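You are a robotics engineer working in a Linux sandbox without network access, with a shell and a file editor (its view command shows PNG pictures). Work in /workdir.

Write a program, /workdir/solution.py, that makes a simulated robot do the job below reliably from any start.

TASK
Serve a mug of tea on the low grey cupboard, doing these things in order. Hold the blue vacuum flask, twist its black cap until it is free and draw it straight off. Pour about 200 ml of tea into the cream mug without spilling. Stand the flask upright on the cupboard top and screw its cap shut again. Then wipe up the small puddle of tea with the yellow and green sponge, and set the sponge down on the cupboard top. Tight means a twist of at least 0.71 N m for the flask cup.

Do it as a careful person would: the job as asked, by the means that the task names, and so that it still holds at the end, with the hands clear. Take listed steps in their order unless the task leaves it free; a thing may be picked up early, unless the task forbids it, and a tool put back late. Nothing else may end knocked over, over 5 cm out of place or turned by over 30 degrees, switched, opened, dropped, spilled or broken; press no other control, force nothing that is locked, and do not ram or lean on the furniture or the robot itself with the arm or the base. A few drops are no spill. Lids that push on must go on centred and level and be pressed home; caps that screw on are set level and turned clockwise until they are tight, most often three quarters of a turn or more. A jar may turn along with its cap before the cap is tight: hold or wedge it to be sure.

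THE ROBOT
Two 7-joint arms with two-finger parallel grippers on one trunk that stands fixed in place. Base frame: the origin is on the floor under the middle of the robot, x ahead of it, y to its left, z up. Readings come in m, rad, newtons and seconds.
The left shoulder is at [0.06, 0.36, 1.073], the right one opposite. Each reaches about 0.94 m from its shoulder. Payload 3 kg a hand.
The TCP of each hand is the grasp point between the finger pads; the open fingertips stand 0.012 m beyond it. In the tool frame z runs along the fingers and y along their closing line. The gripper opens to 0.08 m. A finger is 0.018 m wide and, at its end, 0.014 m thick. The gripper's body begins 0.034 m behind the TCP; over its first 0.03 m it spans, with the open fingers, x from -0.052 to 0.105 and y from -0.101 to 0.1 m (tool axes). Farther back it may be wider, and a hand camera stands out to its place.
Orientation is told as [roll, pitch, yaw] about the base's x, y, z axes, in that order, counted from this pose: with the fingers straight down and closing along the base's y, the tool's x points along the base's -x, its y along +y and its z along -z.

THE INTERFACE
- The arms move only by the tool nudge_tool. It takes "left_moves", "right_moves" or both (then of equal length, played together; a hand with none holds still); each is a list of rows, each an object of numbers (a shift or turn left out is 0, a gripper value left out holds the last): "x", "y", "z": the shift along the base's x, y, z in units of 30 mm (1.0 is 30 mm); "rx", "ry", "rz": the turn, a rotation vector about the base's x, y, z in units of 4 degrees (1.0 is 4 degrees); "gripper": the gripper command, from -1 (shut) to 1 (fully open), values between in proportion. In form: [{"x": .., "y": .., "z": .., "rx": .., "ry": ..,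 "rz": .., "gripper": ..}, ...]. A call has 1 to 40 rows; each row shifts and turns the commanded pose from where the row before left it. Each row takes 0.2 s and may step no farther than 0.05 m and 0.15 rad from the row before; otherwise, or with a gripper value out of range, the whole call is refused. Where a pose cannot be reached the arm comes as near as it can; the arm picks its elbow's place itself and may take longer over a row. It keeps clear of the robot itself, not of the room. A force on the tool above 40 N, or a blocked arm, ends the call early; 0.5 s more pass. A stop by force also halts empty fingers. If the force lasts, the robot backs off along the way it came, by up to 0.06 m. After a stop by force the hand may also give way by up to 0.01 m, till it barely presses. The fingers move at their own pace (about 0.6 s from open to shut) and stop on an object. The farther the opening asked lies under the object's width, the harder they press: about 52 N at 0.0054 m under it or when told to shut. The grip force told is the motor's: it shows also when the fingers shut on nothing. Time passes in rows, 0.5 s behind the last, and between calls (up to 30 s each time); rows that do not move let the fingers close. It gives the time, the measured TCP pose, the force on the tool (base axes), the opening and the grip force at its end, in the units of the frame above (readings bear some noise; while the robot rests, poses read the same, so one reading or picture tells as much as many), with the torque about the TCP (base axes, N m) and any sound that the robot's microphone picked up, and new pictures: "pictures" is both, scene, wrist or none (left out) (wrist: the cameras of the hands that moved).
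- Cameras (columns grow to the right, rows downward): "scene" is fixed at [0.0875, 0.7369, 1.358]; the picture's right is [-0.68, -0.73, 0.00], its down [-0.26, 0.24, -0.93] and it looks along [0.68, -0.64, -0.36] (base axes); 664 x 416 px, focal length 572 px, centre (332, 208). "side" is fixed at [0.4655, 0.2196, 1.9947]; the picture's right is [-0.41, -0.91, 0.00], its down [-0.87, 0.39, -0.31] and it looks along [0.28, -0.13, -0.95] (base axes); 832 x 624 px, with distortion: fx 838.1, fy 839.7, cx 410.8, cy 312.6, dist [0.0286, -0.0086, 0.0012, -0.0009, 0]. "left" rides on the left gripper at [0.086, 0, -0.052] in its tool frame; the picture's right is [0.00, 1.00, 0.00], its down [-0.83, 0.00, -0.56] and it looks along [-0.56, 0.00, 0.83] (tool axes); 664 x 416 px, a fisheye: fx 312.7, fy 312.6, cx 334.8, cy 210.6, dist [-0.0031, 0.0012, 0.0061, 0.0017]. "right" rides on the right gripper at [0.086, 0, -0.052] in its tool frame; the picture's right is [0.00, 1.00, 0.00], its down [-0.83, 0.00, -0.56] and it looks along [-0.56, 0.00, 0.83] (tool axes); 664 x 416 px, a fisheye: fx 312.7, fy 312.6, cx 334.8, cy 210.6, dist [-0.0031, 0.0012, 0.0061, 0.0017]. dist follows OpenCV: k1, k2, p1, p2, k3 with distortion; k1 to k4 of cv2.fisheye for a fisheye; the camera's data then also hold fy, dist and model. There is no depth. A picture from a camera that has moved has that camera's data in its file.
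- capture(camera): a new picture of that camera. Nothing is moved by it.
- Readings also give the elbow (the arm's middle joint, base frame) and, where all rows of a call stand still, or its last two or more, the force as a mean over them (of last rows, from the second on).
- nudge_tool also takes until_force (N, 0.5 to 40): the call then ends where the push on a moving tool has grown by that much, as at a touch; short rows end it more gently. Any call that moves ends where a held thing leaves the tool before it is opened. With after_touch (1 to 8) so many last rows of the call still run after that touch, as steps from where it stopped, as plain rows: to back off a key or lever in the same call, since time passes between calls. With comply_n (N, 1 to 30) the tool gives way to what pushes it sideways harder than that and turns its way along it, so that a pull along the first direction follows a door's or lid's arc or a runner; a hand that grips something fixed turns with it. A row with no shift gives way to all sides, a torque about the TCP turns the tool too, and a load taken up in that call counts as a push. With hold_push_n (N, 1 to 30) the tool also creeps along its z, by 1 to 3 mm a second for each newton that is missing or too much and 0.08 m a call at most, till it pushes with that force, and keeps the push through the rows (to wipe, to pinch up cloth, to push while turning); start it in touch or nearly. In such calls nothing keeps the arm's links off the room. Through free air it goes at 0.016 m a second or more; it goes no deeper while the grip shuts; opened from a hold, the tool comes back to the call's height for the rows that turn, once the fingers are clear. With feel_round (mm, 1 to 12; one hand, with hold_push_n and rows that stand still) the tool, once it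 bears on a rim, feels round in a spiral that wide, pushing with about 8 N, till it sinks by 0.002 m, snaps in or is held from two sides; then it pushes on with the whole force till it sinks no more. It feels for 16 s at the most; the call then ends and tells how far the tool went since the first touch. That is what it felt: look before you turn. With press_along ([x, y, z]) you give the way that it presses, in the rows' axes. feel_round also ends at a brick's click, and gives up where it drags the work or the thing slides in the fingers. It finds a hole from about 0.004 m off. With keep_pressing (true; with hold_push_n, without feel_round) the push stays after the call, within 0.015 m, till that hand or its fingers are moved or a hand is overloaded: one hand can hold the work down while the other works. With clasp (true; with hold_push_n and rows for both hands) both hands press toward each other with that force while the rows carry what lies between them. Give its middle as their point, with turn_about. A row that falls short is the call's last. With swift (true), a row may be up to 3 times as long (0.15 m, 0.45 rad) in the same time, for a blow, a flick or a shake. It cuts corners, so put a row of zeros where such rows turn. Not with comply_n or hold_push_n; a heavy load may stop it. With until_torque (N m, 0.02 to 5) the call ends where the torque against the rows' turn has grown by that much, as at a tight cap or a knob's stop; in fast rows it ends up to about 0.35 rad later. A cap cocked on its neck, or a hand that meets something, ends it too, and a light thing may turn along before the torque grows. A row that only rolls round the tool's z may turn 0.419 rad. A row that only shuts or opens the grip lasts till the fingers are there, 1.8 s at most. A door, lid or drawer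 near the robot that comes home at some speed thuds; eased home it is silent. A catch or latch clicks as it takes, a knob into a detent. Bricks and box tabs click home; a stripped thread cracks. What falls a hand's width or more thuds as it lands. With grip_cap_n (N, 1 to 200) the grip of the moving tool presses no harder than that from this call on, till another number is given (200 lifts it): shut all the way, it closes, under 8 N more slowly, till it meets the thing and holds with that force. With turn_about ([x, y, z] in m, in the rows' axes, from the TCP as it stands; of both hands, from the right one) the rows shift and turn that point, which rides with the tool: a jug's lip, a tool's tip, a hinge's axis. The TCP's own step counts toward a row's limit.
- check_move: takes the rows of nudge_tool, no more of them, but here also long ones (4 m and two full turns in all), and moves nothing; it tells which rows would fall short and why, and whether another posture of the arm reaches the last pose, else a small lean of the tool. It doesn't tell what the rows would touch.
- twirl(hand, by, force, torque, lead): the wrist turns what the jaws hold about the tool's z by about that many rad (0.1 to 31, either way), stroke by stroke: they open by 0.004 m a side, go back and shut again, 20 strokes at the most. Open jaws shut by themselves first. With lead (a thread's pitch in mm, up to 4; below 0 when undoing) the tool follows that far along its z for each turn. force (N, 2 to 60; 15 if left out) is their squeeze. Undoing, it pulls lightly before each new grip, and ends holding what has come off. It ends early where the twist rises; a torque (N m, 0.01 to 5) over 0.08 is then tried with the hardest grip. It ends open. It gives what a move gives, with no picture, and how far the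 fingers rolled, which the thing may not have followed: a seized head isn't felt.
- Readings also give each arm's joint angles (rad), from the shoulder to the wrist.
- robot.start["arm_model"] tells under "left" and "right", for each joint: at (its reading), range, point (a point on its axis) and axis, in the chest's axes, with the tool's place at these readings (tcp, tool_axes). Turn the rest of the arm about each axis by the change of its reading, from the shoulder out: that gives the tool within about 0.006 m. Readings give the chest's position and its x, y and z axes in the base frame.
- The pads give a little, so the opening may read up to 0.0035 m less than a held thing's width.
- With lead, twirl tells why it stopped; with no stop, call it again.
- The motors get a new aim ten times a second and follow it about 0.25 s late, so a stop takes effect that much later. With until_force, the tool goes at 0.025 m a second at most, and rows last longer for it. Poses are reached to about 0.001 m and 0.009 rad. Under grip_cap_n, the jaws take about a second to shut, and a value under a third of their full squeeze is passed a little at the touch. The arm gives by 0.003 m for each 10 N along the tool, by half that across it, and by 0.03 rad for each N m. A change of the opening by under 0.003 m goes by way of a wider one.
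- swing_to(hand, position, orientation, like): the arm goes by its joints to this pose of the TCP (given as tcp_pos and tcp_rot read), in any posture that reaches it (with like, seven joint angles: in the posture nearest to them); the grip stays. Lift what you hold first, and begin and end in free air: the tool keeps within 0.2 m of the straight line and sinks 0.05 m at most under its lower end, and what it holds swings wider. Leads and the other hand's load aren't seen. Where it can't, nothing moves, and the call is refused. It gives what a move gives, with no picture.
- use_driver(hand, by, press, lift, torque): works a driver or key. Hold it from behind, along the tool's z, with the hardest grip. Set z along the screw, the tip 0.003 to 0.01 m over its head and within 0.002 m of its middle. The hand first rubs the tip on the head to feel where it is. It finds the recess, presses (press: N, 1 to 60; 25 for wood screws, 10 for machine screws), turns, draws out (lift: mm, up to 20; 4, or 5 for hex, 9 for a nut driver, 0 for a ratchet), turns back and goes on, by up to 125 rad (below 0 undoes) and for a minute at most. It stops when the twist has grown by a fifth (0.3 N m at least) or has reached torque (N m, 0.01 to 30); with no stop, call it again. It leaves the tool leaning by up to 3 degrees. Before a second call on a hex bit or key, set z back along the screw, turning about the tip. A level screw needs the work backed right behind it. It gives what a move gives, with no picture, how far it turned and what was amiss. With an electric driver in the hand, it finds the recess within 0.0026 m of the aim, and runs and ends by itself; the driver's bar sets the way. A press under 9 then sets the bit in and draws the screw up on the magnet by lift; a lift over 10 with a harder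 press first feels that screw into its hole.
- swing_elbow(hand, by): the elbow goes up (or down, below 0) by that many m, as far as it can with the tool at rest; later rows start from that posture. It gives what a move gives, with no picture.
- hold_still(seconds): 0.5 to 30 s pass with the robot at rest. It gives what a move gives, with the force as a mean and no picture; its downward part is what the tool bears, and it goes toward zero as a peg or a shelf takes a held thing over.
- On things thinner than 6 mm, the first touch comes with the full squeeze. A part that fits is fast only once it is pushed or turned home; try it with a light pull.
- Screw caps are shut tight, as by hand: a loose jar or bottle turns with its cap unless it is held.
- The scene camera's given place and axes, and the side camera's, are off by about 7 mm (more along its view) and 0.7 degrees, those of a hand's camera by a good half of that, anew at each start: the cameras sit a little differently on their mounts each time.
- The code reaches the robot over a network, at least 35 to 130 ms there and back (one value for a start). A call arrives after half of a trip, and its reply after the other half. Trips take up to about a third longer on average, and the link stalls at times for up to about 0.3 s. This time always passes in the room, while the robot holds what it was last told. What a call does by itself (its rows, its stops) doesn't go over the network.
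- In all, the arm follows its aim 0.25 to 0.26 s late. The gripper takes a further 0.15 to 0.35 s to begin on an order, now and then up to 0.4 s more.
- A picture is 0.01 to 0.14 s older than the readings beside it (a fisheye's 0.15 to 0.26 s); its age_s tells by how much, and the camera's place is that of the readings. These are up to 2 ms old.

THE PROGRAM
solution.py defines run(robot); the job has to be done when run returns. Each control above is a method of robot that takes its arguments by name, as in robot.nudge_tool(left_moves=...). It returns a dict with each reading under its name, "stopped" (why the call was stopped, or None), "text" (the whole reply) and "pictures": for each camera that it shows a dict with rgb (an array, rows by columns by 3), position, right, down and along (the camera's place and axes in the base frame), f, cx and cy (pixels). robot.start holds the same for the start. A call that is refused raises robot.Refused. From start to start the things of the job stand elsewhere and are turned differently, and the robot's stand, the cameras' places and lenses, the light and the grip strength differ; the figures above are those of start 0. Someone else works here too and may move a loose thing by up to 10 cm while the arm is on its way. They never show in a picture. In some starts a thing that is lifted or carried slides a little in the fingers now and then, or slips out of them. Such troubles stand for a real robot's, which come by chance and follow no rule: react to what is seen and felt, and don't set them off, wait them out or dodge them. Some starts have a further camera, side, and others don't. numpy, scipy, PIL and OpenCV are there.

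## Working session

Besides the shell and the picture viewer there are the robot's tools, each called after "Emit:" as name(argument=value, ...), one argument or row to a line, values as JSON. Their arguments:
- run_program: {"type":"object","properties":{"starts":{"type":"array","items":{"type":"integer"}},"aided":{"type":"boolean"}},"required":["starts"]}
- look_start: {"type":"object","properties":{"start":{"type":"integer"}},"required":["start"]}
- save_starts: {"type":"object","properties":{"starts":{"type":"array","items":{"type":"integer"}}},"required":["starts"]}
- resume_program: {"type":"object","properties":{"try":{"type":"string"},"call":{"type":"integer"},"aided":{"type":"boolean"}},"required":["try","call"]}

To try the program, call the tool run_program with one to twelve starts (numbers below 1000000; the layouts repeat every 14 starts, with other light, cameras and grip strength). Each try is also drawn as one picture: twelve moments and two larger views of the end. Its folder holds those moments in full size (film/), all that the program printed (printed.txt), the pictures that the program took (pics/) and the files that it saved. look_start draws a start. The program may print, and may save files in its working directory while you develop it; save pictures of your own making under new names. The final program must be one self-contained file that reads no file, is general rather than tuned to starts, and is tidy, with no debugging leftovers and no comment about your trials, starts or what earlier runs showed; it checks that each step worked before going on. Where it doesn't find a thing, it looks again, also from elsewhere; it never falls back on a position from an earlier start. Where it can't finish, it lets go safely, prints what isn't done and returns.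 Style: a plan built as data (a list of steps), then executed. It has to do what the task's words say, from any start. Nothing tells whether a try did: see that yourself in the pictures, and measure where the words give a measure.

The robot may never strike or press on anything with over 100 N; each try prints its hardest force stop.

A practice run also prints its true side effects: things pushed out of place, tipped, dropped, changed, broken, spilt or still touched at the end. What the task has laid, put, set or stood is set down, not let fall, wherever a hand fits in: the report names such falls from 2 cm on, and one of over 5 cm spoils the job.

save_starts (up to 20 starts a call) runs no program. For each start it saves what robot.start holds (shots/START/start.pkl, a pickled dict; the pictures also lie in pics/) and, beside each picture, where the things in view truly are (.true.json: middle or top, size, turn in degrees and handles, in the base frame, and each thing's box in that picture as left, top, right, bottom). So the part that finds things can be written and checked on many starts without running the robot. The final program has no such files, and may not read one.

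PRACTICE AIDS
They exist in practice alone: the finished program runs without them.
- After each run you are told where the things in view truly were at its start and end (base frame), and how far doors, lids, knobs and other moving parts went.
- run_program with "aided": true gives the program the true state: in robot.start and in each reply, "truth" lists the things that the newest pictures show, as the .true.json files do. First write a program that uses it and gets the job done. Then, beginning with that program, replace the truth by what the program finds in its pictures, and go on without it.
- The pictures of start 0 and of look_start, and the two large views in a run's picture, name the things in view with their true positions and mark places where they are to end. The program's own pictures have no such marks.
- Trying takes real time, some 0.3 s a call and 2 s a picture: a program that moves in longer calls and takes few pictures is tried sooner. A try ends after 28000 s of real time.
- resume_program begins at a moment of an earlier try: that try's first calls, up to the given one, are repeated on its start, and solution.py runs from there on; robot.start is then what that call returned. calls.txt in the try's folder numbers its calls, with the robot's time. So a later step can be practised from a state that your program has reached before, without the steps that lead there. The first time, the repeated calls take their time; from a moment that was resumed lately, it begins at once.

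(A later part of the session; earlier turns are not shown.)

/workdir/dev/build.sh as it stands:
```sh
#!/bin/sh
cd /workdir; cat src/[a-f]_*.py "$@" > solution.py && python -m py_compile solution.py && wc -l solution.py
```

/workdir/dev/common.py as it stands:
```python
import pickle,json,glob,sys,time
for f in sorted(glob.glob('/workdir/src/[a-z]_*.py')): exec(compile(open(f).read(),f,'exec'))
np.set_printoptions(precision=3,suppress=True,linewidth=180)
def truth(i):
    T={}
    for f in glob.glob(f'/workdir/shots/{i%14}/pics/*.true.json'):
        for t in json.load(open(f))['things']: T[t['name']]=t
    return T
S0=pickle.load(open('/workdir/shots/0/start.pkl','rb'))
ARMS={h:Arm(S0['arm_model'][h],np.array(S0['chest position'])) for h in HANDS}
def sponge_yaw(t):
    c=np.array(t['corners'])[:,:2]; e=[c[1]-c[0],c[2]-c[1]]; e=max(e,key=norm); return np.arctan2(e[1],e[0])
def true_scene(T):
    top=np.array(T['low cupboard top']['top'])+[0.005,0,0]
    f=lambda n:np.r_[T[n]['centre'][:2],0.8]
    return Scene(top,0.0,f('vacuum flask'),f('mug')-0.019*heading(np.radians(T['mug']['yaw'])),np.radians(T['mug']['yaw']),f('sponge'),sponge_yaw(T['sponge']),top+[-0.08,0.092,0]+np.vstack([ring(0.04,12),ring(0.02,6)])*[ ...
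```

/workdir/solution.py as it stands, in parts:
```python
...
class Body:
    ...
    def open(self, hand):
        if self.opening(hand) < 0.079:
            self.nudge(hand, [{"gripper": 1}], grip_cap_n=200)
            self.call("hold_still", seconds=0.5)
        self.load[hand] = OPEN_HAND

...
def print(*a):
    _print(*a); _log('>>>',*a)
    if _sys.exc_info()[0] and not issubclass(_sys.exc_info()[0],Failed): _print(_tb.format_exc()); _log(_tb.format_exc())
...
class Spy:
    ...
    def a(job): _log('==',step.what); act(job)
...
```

```bash
cd /workdir/dev; (timeout 560 python p7.py 11 12 0 1 2 3 4 5 6 > a.txt &  timeout 560 python p7.py 11 12 7 8 9 10 11 12 13 > b.txt; wait); cat a.txt b.txt | sed 's/(0\.\([0-9]*\),\(-\?\)0\./(\1,\2/g'
```

```text
0 l(72,-24)5.0 l(71,-25)5.0 l(71,-25)4.7 l(72,-25)4.8 l(71,-25)5.8 l(71,-24)4.6 l(72,-25)4.8 l(71,-25)4.7 l(72,-25)4.8 l(72,-25)4.7 l(76,-17)9.0H2 l(72,-25)5.3 4s
1 r(64,-10)4.3 r(64,-10)4.3 r(65,-10)4.5 r(64,-10)4.4 r(65,-10)4.4 r(65,-10)4.3 r(64,-10)4.2 r(64,-08)4.3 r(64,-10)4.3 r(65,-08)4.4 r(64,-10)4.2 r(64,-08)4.4 4s
2 r(64,-10)3.7 r(64,-08)4.0 r(65,-10)3.7 r(64,-10)3.7 r(63,-12)3.6 r(64,-09)3.8 r(64,-10)3.7 r(64,-09)3.7 r(64,-12)3.6 r(64,-10)3.7 r(64,-09)3.8 r(64,-10)3.7 5s
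3 r(63,-09)4.5 r(64,-05)4.5 r(64,-09)4.4 r(64,-07)4.5 r(64,-05)4.7 r(65,-10)4.6 r(64,-10)4.7 r(64,-05)4.8 r(63,-05)4.7 r(64,-05)4.8 r(64,-06)4.5 r(64,-05)4.7 4s
4 r(68,-02)3.5 r(69,-05)3.4 r(69,-03)3.5 r(69,-05)3.5 r(70,00)3.7 r(69,-05)3.5 r(70,-04)3.5 r(69,-04)3.5 r(69,00)3.7 r(69,-05)3.5 r(69,-05)3.5 r(69,-01)3.7 3s
5 l(75,-10)7.7 r(64,-07)7.7 r(64,-08)7.4 r(64,-07)8.0 r(65,-07)7.8 r(64,-08)7.4 r(64,-08)7.4 r(64,-08)7.7 r(65,-07)8.3 r(65,-08)7.7 r(64,-07)7.6 l(74,-10)8.8 6s
6 l(63,-13)1.8 l(63,-13)1.9 l(63,-13)1.9 l(63,-13)1.9 l(63,-13)1.9 l(63,-13)1.9 l(63,-13)1.9 l(63,-13)1.9 l(63,-13)1.8 l(63,-13)1.9 l(63,-13)1.9 l(63,-13)1.8 4s
7 r(63,-08)1.9 r(63,-08)1.9 r(63,-08)2.0 r(63,-08)2.0 r(63,-07)1.8 r(63,-07)1.8 r(63,-08)1.9 r(64,-07)2.4 r(63,-08)1.9 r(63,-08)2.3 r(63,-08)1.8 r(63,-08)1.8 4s
8 l(74,-07)7.0 l(74,-07)7.0 l(75,-08)7.7 l(74,-08)7.9 l(75,-07)6.9 l(74,-08)6.7 l(74,-07)6.8 l(74,-08)7.0 l(73,-07)7.9 l(77,-13)7.1 l(74,-07)6.7 l(74,-08)7.0 4s
9 l(72,-00)5.6 l(71,-00)5.8 l(72,00)5.6 l(72,-00)5.8 l(71,00)5.5 l(72,01)5.7 l(72,-00)5.6 l(72,00)5.6 l(71,00)5.5 l(72,00)5.7 l(69,01)5.7 l(72,-00)5.6 3s
10 r(63,-04)3.5 r(65,-01)3.4 r(64,-04)3.5 r(64,-04)3.6 r(64,-05)3.5 r(65,-00)3.4 r(65,-00)3.5 r(64,-05)3.6 r(63,-05)3.5 r(64,-05)3.5 r(64,-04)3.5 r(65,-01)3.4 4s
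11 l(73,-12)2.4 l(73,-12)2.5 l(73,-11)2.5 l(73,-11)2.5 l(73,-12)2.5 l(73,-12)2.6 l(73,-11)2.4 l(73,-12)2.4 l(73,-11)2.6 l(72,-12)2.3 l(73,-11)2.5 l(73,-12)2.4 4s
12 r(65,-00)2.9 r(64,-04)2.9 r(64,-03)2.9 r(64,-05)3.0 r(64,00)3.0 r(64,-01)2.9 r(64,-00)3.0 r(64,-00)2.9 r(65,-02)3.0 r(65,-00)2.9 r(64,00)3.0 r(64,-03)2.9 4s
13 r(64,-10)5.3 r(64,-10)5.4 r(64,-10)5.4 r(64,-10)5.6 r(64,-10)5.4 r(64,-10)5.6 r(64,-12)5.6 r(64,-10)5.4 r(64,-10)5.4 r(65,-10)5.6 r(64,-11)5.5 r(64,-08)5.2 3s
```

```bash
cd /workdir; dev/build.sh; awk 'length>120{print FILENAME": "FNR}' solution.py; python - <<'EOF'
import ast,re,collections
src=open('/workdir/solution.py').read(); t=ast.parse(src)
names=set()
for n in ast.walk(t):
    if isinstance(n,(ast.FunctionDef,ast.ClassDef)): names.add(n.name)
    if isinstance(n,ast.Name) and isinstance(n.ctx,ast.Store): names.add(n.id)
    if isinstance(n,ast.Attribute) and isinstance(n.ctx,ast.Store): names.add(n.attr)
    if isinstance(n,ast.alias): names.add(n.asname or n.name)
c=collections.Counter(re.findall(r'\w+',src))
print('used once:',[n for n in names if c[n]<2])
for f in ast.walk(t):
    if isinstance(f,ast.FunctionDef):
        st={n.id for n in ast.walk(f) if isinstance(n,ast.Name) and isinstance(n.ctx,ast.Store)}|{a.arg for a in f.args.args}
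        ld={n.id for n in ast.walk(f) if isinstance(n,ast.Name) and isinstance(n.ctx,ast.Load)}
        u=st-ld-{'_','self'}
        if u: print(f.name,u)
import builtins
known=names|set(dir(builtins))|{a.arg for f in ast.walk(t) if isinstance(f,(ast.FunctionDef,ast.Lambda)) for a in f.args.args+[x for x in (f.args.vararg,f.args.kwarg) if x]}|{h.name for h in ast.walk(t) if isinstance(h,ast.ExceptHandler)}
print('undefined',{n.id for n in ast.walk(t) if isinstance(n,ast.Name)}-known)
EOF
grep -n "truth\|open(\"\|open('" solution.py
```

```text
1877 solution.py
used once: ['__getitem__', 'run']
undefined set()
```

```bash
cd /workdir; dev/build.sh; md5sum solution.py; cp solution.py dev/final_v1.py; tail -12 solution.py
```

```text
1877 solution.py
411fd0405b840b467dba01366ca831f6  solution.py
    return plan[index:]


def run(robot):
    job = Job(robot)
    undone = execute(job, PLAN, tries=5)
    if undone:
        for step in LET_GO:
            execute(job, [step], tries=2)
        print("not done:", "; ".join(step.what for step in undone))
    else:
        print("done")
```

Emit:
run_program(
  starts=[308,309,310,311,312,313,314],
)

```text
start 308: the program ran to its end; ended at 554 s after 237 calls; force stops 0; side effects: none; picture: runs/027_start308/film.png
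truly, at the start (base frame, m): vacuum flask middle [0.82, -0.085, 0.926], turned 119.0 degrees; mug middle [0.688, -0.036, 0.847], turned 110.0 degrees; low cupboard top top [0.845, 0.05, 0.8], turned -90.0 degrees; sponge middle [0.827, 0.352, 0.816]; flask cup middle [0.82, -0.085, 1.032], turned 119.0 degrees
truly, at the end (base frame, m): vacuum flask middle [0.707, -0.256, 0.926], turned 104.0 degrees; mug middle [0.688, -0.036, 0.847], turned 110.0 degrees; low cupboard top top [0.845, 0.05, 0.8], turned -90.0 degrees; sponge middle [0.814, 0.268, 0.816]; flask cup middle [0.707, -0.256, 1.032], turned 7.0 degrees
truly, parts that move: left low cupboard door turns from 0 (shut) to 108 (open) degrees: 0 at the start, 0 to 0 on the way, 0 at the end
206 ml of tea are in the mug
done

start 309: the program ran to its end; ended at 563 s after 241 calls; force stops 0; side effects: none; picture: runs/027_start309/film.png
truly, at the start (base frame, m): vacuum flask middle [0.726, -0.107, 0.926], turned -136.0 degrees; mug middle [0.802, -0.349, 0.847], turned 151.0 degrees; low cupboard top top [0.795, 0.0, 0.8], turned -90.0 degrees; sponge middle [0.833, 0.214, 0.816]; flask cup middle [0.726, -0.107, 1.032], turned -136.0 degrees
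truly, at the end (base frame, m): vacuum flask middle [0.641, -0.103, 0.926], turned -114.0 degrees; mug middle [0.802, -0.349, 0.847], turned 151.0 degrees; low cupboard top top [0.795, 0.0, 0.8], turned -90.0 degrees; sponge middle [0.816, 0.177, 0.816]; flask cup middle [0.641, -0.103, 1.032], turned -116.0 degrees
truly, parts that move: left low cupboard door turns from 0 (shut) to 108 (open) degrees: 0 at the start, 0 to 0 on the way, 0 at the end
188 ml of tea are in the mug
done

start 310: the program ran to its end; ended at 558 s after 240 calls; force stops 0; side effects: none; picture: runs/027_start310/film.png
truly, at the start (base frame, m): vacuum flask middle [0.717, -0.272, 0.926], turned -36.0 degrees; mug middle [0.919, -0.192, 0.847], turned -80.0 degrees; low cupboard top top [0.795, 0.0, 0.8], turned -90.0 degrees; sponge middle [0.704, 0.322, 0.816]; flask cup middle [0.717, -0.272, 1.032], turned -36.0 degrees
truly, at the end (base frame, m): vacuum flask middle [0.644, -0.1, 0.926], turned -13.0 degrees; mug middle [0.919, -0.192, 0.847], turned -80.0 degrees; low cupboard top top [0.795, 0.0, 0.8], turned -90.0 degrees; sponge middle [0.727, 0.218, 0.816]; flask cup middle [0.644, -0.1, 1.032], turned -15.0 degrees
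truly, parts that move: left low cupboard door turns from 0 (shut) to 108 (open) degrees: 0 at the start, 0 to 0 on the way, 0 at the end
208 ml of tea are in the mug
done

start 311: the program ran to its end; ended at 548 s after 250 calls; force stops 0; side effects: none; picture: runs/027_start311/film.png
truly, at the start (base frame, m): vacuum flask middle [0.722, -0.004, 0.926], turned 50.0 degrees; mug middle [0.957, -0.1, 0.847], turned -76.0 degrees; low cupboard top top [0.795, 0.1, 0.8], turned -90.0 degrees; sponge middle [0.876, 0.096, 0.816]; flask cup middle [0.722, -0.004, 1.032], turned 50.0 degrees
truly, at the end (base frame, m): vacuum flask middle [0.644, -0.096, 0.926], turned 65.0 degrees; mug middle [0.957, -0.1, 0.847], turned -76.0 degrees; low cupboard top top [0.795, 0.1, 0.8], turned -90.0 degrees; sponge middle [0.823, 0.115, 0.816]; flask cup middle [0.644, -0.096, 1.032], turned 55.0 degrees
truly, parts that move: left low cupboard door turns from 0 (shut) to 108 (open) degrees: 0 at the start, 0 to 0 on the way, 0 at the end
could not stand the flask where both hands reach it: the flask has slipped or met something
199 ml of tea are in the mug
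done

start 312: the program ran to its end; ended at 549 s after 244 calls; force stops 0; side effects: none; picture: runs/027_start312/film.png
truly, at the start (base frame, m): vacuum flask middle [0.765, -0.106, 0.926], turned 29.0 degrees; mug middle [0.951, -0.126, 0.847], turned 67.0 degrees; low cupboard top top [0.845, 0.1, 0.8], turned -90.0 degrees; sponge middle [0.747, 0.425, 0.816]; flask cup middle [0.765, -0.106, 1.032], turned 28.0 degrees
truly, at the end (base frame, m): vacuum flask middle [0.671, -0.063, 0.926], turned 39.0 degrees; mug middle [0.951, -0.126, 0.847], turned 67.0 degrees; low cupboard top top [0.845, 0.1, 0.8], turned -90.0 degrees; sponge middle [0.76, 0.333, 0.816]; flask cup middle [0.67, -0.063, 1.032], turned 42.0 degrees
truly, parts that move: left low cupboard door turns from 0 (shut) to 108 (open) degrees: 0 at the start, 0 to 0 on the way, 0 at the end
192 ml of tea are in the mug
done

start 313: the program ran to its end; ended at 595 s after 259 calls; force stops 0; side effects: none; picture: runs/027_start313/film.png
truly, at the start (base frame, m): vacuum flask middle [0.821, -0.056, 0.926], turned -50.0 degrees; mug middle [0.702, -0.196, 0.847], turned 153.0 degrees; low cupboard top top [0.795, 0.0, 0.8], turned -90.0 degrees; sponge middle [0.919, 0.152, 0.816]; flask cup middle [0.821, -0.056, 1.032], turned -50.0 degrees
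truly, at the end (base frame, m): vacuum flask middle [0.642, -0.079, 0.926], turned -86.0 degrees; mug middle [0.702, -0.196, 0.847], turned 153.0 degrees; low cupboard top top [0.795, 0.0, 0.8], turned -90.0 degrees; sponge middle [0.862, 0.131, 0.816]; flask cup middle [0.642, -0.079, 1.032], turned -87.0 degrees
truly, parts that move: left low cupboard door turns from 0 (shut) to 108 (open) degrees: 0 at the start, 0 to 0 on the way, 0 at the end
could not bring the flask to the mug: the mug does not show in its place
187 ml of tea are in the mug
done

start 314: the program ran to its end; ended at 506 s after 218 calls; force stops 0; side effects: none; picture: runs/027_start314/film.png
truly, at the start (base frame, m): vacuum flask middle [0.632, -0.128, 0.926], turned -24.0 degrees; mug middle [0.786, -0.085, 0.847], turned -147.0 degrees; low cupboard top top [0.795, 0.1, 0.8], turned -90.0 degrees; sponge middle [0.77, 0.338, 0.816]; flask cup middle [0.632, -0.128, 1.032], turned -24.0 degrees
truly, at the end (base frame, m): vacuum flask middle [0.627, -0.126, 0.926], turned -21.0 degrees; mug middle [0.786, -0.085, 0.847], turned -147.0 degrees; low cupboard top top [0.795, 0.1, 0.8], turned -90.0 degrees; sponge middle [0.769, 0.309, 0.816]; flask cup middle [0.627, -0.126, 1.032], turned -117.0 degrees
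truly, parts that move: left low cupboard door turns from 0 (shut) to 108 (open) degrees: 0 at the start, 0 to 0 on the way, 0 at the end
182 ml of tea are in the mug
done
```

```bash
cd /workdir; md5sum solution.py; ls runs/027_start313 runs/027_start313/film; head -5 runs/027_start313/calls.txt | cut -c1-250; grep -n "twirl" runs/027_start31*/calls.txt | cut -c1-250
```

```text
411fd0405b840b467dba01366ca831f6  solution.py
runs/027_start313:
calls.txt
film
film.png
pics
printed.txt
solution.py

runs/027_start313/film:
00_0s.png
01_24s.png
02_48s.png
03_76s.png
04_102s.png
05_130s.png
06_162s.png
07_206s.png
08_288s.png
09_372s.png
10_478s.png
11_595s.png
1 1.6 s nudge_tool
2 2.7 s hold_still
3 2.8 s capture
4 4.5 s nudge_tool
5 5.6 s hold_still
runs/027_start310/calls.txt:180:180 444.3 s twirl
runs/027_start311/calls.txt:192:192 445.6 s twirl
runs/027_start312/calls.txt:185:185 445.5 s twirl
runs/027_start313/calls.txt:203:203 478.0 s twirl
runs/027_start314/calls.txt:160:160 402.6 s twirl
```

View /workdir/runs/027_start313/film.png

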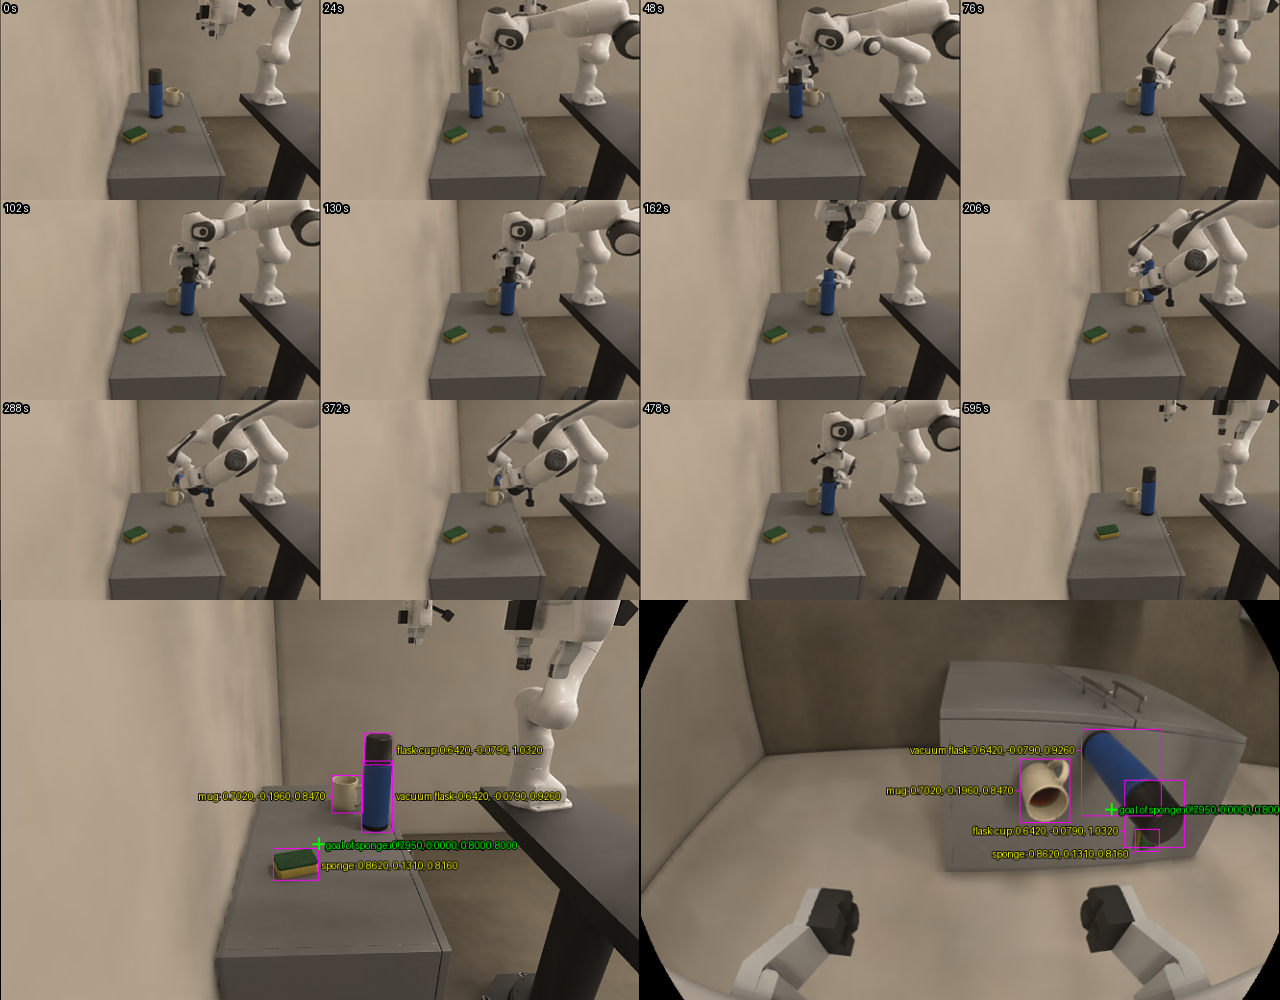

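View /workdir/runs/027_start311/film.png

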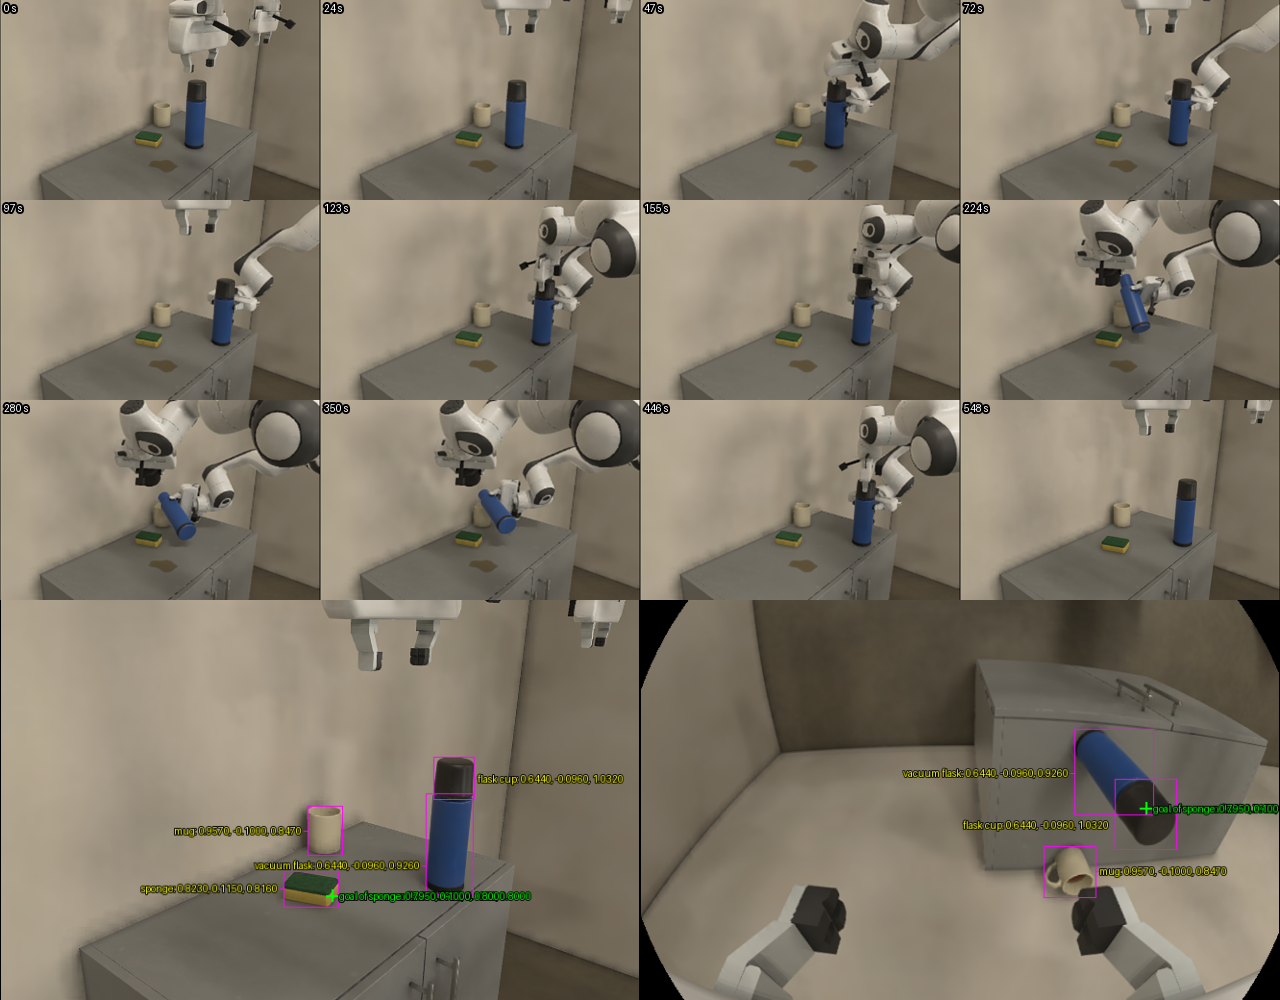

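Emit:
run_program(
  starts=[315,316,317,318,319,320,321],
)

```text
start 315: the program ran to its end; ended at 494 s after 214 calls; force stops 0; side effects: none; picture: runs/028_start315/film.png
truly, at the start (base frame, m): vacuum flask middle [0.636, -0.076, 0.926], turned -34.0 degrees; mug middle [0.772, -0.198, 0.847], turned 144.0 degrees; low cupboard top top [0.795, 0.05, 0.8], turned -90.0 degrees; sponge middle [0.683, 0.393, 0.816]; flask cup middle [0.636, -0.076, 1.032], turned -35.0 degrees
truly, at the end (base frame, m): vacuum flask middle [0.635, -0.075, 0.926], turned -39.0 degrees; mug middle [0.772, -0.198, 0.847], turned 144.0 degrees; low cupboard top top [0.795, 0.05, 0.8], turned -90.0 degrees; sponge middle [0.728, 0.272, 0.816]; flask cup middle [0.635, -0.075, 1.032], turned -40.0 degrees
truly, parts that move: left low cupboard door turns from 0 (shut) to 108 (open) degrees: 0 at the start, 0 to 0 on the way, 0 at the end
220 ml of tea are in the mug
done

start 316: the program ran to its end; ended at 593 s after 260 calls; force stops 0; side effects: none; picture: runs/028_start316/film.png
truly, at the start (base frame, m): vacuum flask middle [0.83, -0.071, 0.926], turned -105.0 degrees; mug middle [0.638, -0.139, 0.847], turned 87.0 degrees; low cupboard top top [0.795, 0.1, 0.8], turned -90.0 degrees; sponge middle [0.925, 0.165, 0.816]; flask cup middle [0.83, -0.071, 1.032], turned -105.0 degrees
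truly, at the end (base frame, m): vacuum flask middle [0.747, -0.074, 0.926], turned -142.0 degrees; mug middle [0.638, -0.139, 0.847], turned 87.0 degrees; low cupboard top top [0.795, 0.1, 0.8], turned -90.0 degrees; sponge middle [0.863, 0.186, 0.816]
truly, parts that move: left low cupboard door turns from 0 (shut) to 108 (open) degrees: 0 at the start, 0 to 0 on the way, 0 at the end
could not draw the cap off: the right hand did not get there (stopped in row 7 (right hand): the force on the tool changed by as much as was asked; the commanded pose now lies on the row's line, as far along as the tool got)
could not bring the flask to the mug: the flask has slipped or met something
199 ml of tea are in the mug
done

start 317: the program ran to its end; ended at 576 s after 242 calls; force stops 0; side effects: none; picture: runs/028_start317/film.png
truly, at the start (base frame, m): vacuum flask middle [0.915, 0.038, 0.926], turned -87.0 degrees; mug middle [0.681, -0.111, 0.847], turned 126.0 degrees; low cupboard top top [0.795, 0.1, 0.8], turned -90.0 degrees; sponge middle [0.861, 0.215, 0.816]
truly, at the end (base frame, m): vacuum flask middle [0.696, -0.003, 0.926], turned -155.0 degrees; mug middle [0.681, -0.111, 0.847], turned 126.0 degrees; low cupboard top top [0.795, 0.1, 0.8], turned -90.0 degrees; sponge middle [0.853, 0.214, 0.816]
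truly, parts that move: left low cupboard door turns from 0 (shut) to 108 (open) degrees: 0 at the start, 0 to 0 on the way, 0 at the end
208 ml of tea are in the mug
done

start 318: the program ran to its end; ended at 527 s after 234 calls; force stops 0; side effects: none; picture: runs/028_start318/film.png
truly, at the start (base frame, m): vacuum flask middle [0.656, -0.005, 0.926], turned 90.0 degrees; mug middle [0.815, -0.23, 0.847], turned -137.0 degrees; low cupboard top top [0.795, 0.05, 0.8], turned -90.0 degrees; sponge middle [0.883, 0.21, 0.816]; flask cup middle [0.656, -0.005, 1.032], turned 90.0 degrees
truly, at the end (base frame, m): vacuum flask middle [0.651, -0.054, 0.926], turned 89.0 degrees; mug middle [0.815, -0.23, 0.847], turned -137.0 degrees; low cupboard top top [0.795, 0.05, 0.8], turned -90.0 degrees; sponge middle [0.841, 0.198, 0.816]; flask cup middle [0.651, -0.054, 1.032], turned 93.0 degrees
truly, parts that move: left low cupboard door turns from 0 (shut) to 108 (open) degrees: 0 at the start, 0 to 0 on the way, 0 at the end
204 ml of tea are in the mug
done

start 319: the program ran to its end; ended at 518 s after 210 calls; force stops 0; side effects: none; picture: runs/028_start319/film.png
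truly, at the start (base frame, m): vacuum flask middle [0.73, -0.115, 0.926], turned -95.0 degrees; mug middle [0.836, -0.253, 0.847], turned -65.0 degrees; low cupboard top top [0.795, 0.05, 0.8], turned -90.0 degrees; sponge middle [0.664, 0.308, 0.816]; flask cup middle [0.73, -0.115, 1.032], turned -95.0 degrees
truly, at the end (base frame, m): vacuum flask middle [0.729, -0.114, 0.926], turned -90.0 degrees; mug middle [0.836, -0.253, 0.847], turned -65.0 degrees; low cupboard top top [0.795, 0.05, 0.8], turned -90.0 degrees; sponge middle [0.688, 0.271, 0.816]; flask cup middle [0.729, -0.114, 1.032], turned 172.0 degrees
truly, parts that move: left low cupboard door turns from 0 (shut) to 108 (open) degrees: 0 at the start, 0 to 0 on the way, 0 at the end
195 ml of tea are in the mug
done

start 320: the program ran to its end; ended at 542 s after 238 calls; force stops 0; side effects: none; picture: runs/028_start320/film.png
truly, at the start (base frame, m): vacuum flask middle [0.656, 0.067, 0.926], turned 84.0 degrees; mug middle [0.783, 0.006, 0.847], turned 137.0 degrees; low cupboard top top [0.795, 0.1, 0.8], turned -90.0 degrees; sponge middle [0.701, 0.393, 0.816]; flask cup middle [0.656, 0.067, 1.032], turned 84.0 degrees
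truly, at the end (base frame, m): vacuum flask middle [0.646, -0.027, 0.926], turned 92.0 degrees; mug middle [0.783, 0.006, 0.847], turned 137.0 degrees; low cupboard top top [0.795, 0.1, 0.8], turned -90.0 degrees; sponge middle [0.728, 0.319, 0.816]; flask cup middle [0.646, -0.027, 1.032], turned 85.0 degrees
truly, parts that move: left low cupboard door turns from 0 (shut) to 108 (open) degrees: 0 at the start, 0 to 0 on the way, 0 at the end
188 ml of tea are in the mug
done

start 321: the program ran to its end; ended at 556 s after 244 calls; force stops 0; side effects: none; picture: runs/028_start321/film.png
truly, at the start (base frame, m): vacuum flask middle [0.82, -0.175, 0.926], turned -33.0 degrees; mug middle [0.816, -0.29, 0.847], turned -172.0 degrees; low cupboard top top [0.795, 0.05, 0.8], turned -90.0 degrees; sponge middle [0.82, 0.057, 0.816]; flask cup middle [0.82, -0.175, 1.032], turned -33.0 degrees
truly, at the end (base frame, m): vacuum flask middle [0.651, -0.1, 0.926], turned -19.0 degrees; mug middle [0.816, -0.29, 0.847], turned -172.0 degrees; low cupboard top top [0.795, 0.05, 0.8], turned -90.0 degrees; sponge middle [0.82, 0.058, 0.816]; flask cup middle [0.651, -0.1, 1.032], turned -16.0 degrees
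truly, parts that move: left low cupboard door turns from 0 (shut) to 108 (open) degrees: 0 at the start, 0 to 0 on the way, 0 at the end
197 ml of tea are in the mug
done
```

```bash
cd /workdir; md5sum solution.py runs/028_start321/solution.py runs/027_start308/solution.py; python - <<'EOF'
import cv2,glob,numpy as np
ds=sorted(glob.glob('runs/027_*')+glob.glob('runs/028_*'))
for name,part in (('z.png',ds[:7]),('z2.png',ds[7:])):
    rows=[]
    for d in part:
        im=cv2.imread(d+'/film.png')[600:]; im=cv2.resize(im,None,fx=0.78,fy=0.78,interpolation=cv2.INTER_AREA)
        cv2.putText(im,d[-3:],(8,30),0,1,(0,0,255),2); rows.append(im)
    rows.append(0*rows[0])
    cv2.imwrite(name,np.vstack([np.hstack(rows[k:k+2]) for k in range(0,8,2)]))
EOF
grep -H "could not" runs/02[78]_*/printed.txt | cut -c1-170; ls runs/028_start316/pics | tr '\n' ' '
```

```text
411fd0405b840b467dba01366ca831f6  solution.py
411fd0405b840b467dba01366ca831f6  runs/028_start321/solution.py
411fd0405b840b467dba01366ca831f6  runs/027_start308/solution.py
runs/027_start311/printed.txt:could not stand the flask where both hands reach it: the flask has slipped or met something
runs/027_start313/printed.txt:could not bring the flask to the mug: the mug does not show in its place
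runs/028_start316/printed.txt:could not draw the cap off: the right hand did not get there (stopped in row 7 (right hand): the force on the tool changed by as much as was
runs/028_start316/printed.txt:could not bring the flask to the mug: the flask has slipped or met something
000_left.json 000_left.png 000_right.json 000_right.png 000_scene.json 000_scene.png 000_side.json 000_side.png 003_right.json 003_right.png 007_left.json 007_left.png 014_right.json 014_right.png 020_right.json 020_right.png 024_right.json 024_right.png 027_right.json 027_right.png 031_left.json 031_left.png 034_left.json 034_left.png 038_left.json 038_left.png 061_left.json 061_left.png 118_right.json 118_right.png 123_right.json 123_right.png 134_left.json 134_left.png 141_right.json 141_right.png 147_right.json 147_right.png 152_right.json 152_right.png 160_right.json 160_right.png 227_left.json 227_left.png 260_left.json 260_left.png 268_left.json 268_left.png 271_left.json 271_left.png 275_left.json 275_left.png 297_left.json 297_left.png 301_left.json 301_left.png 
```

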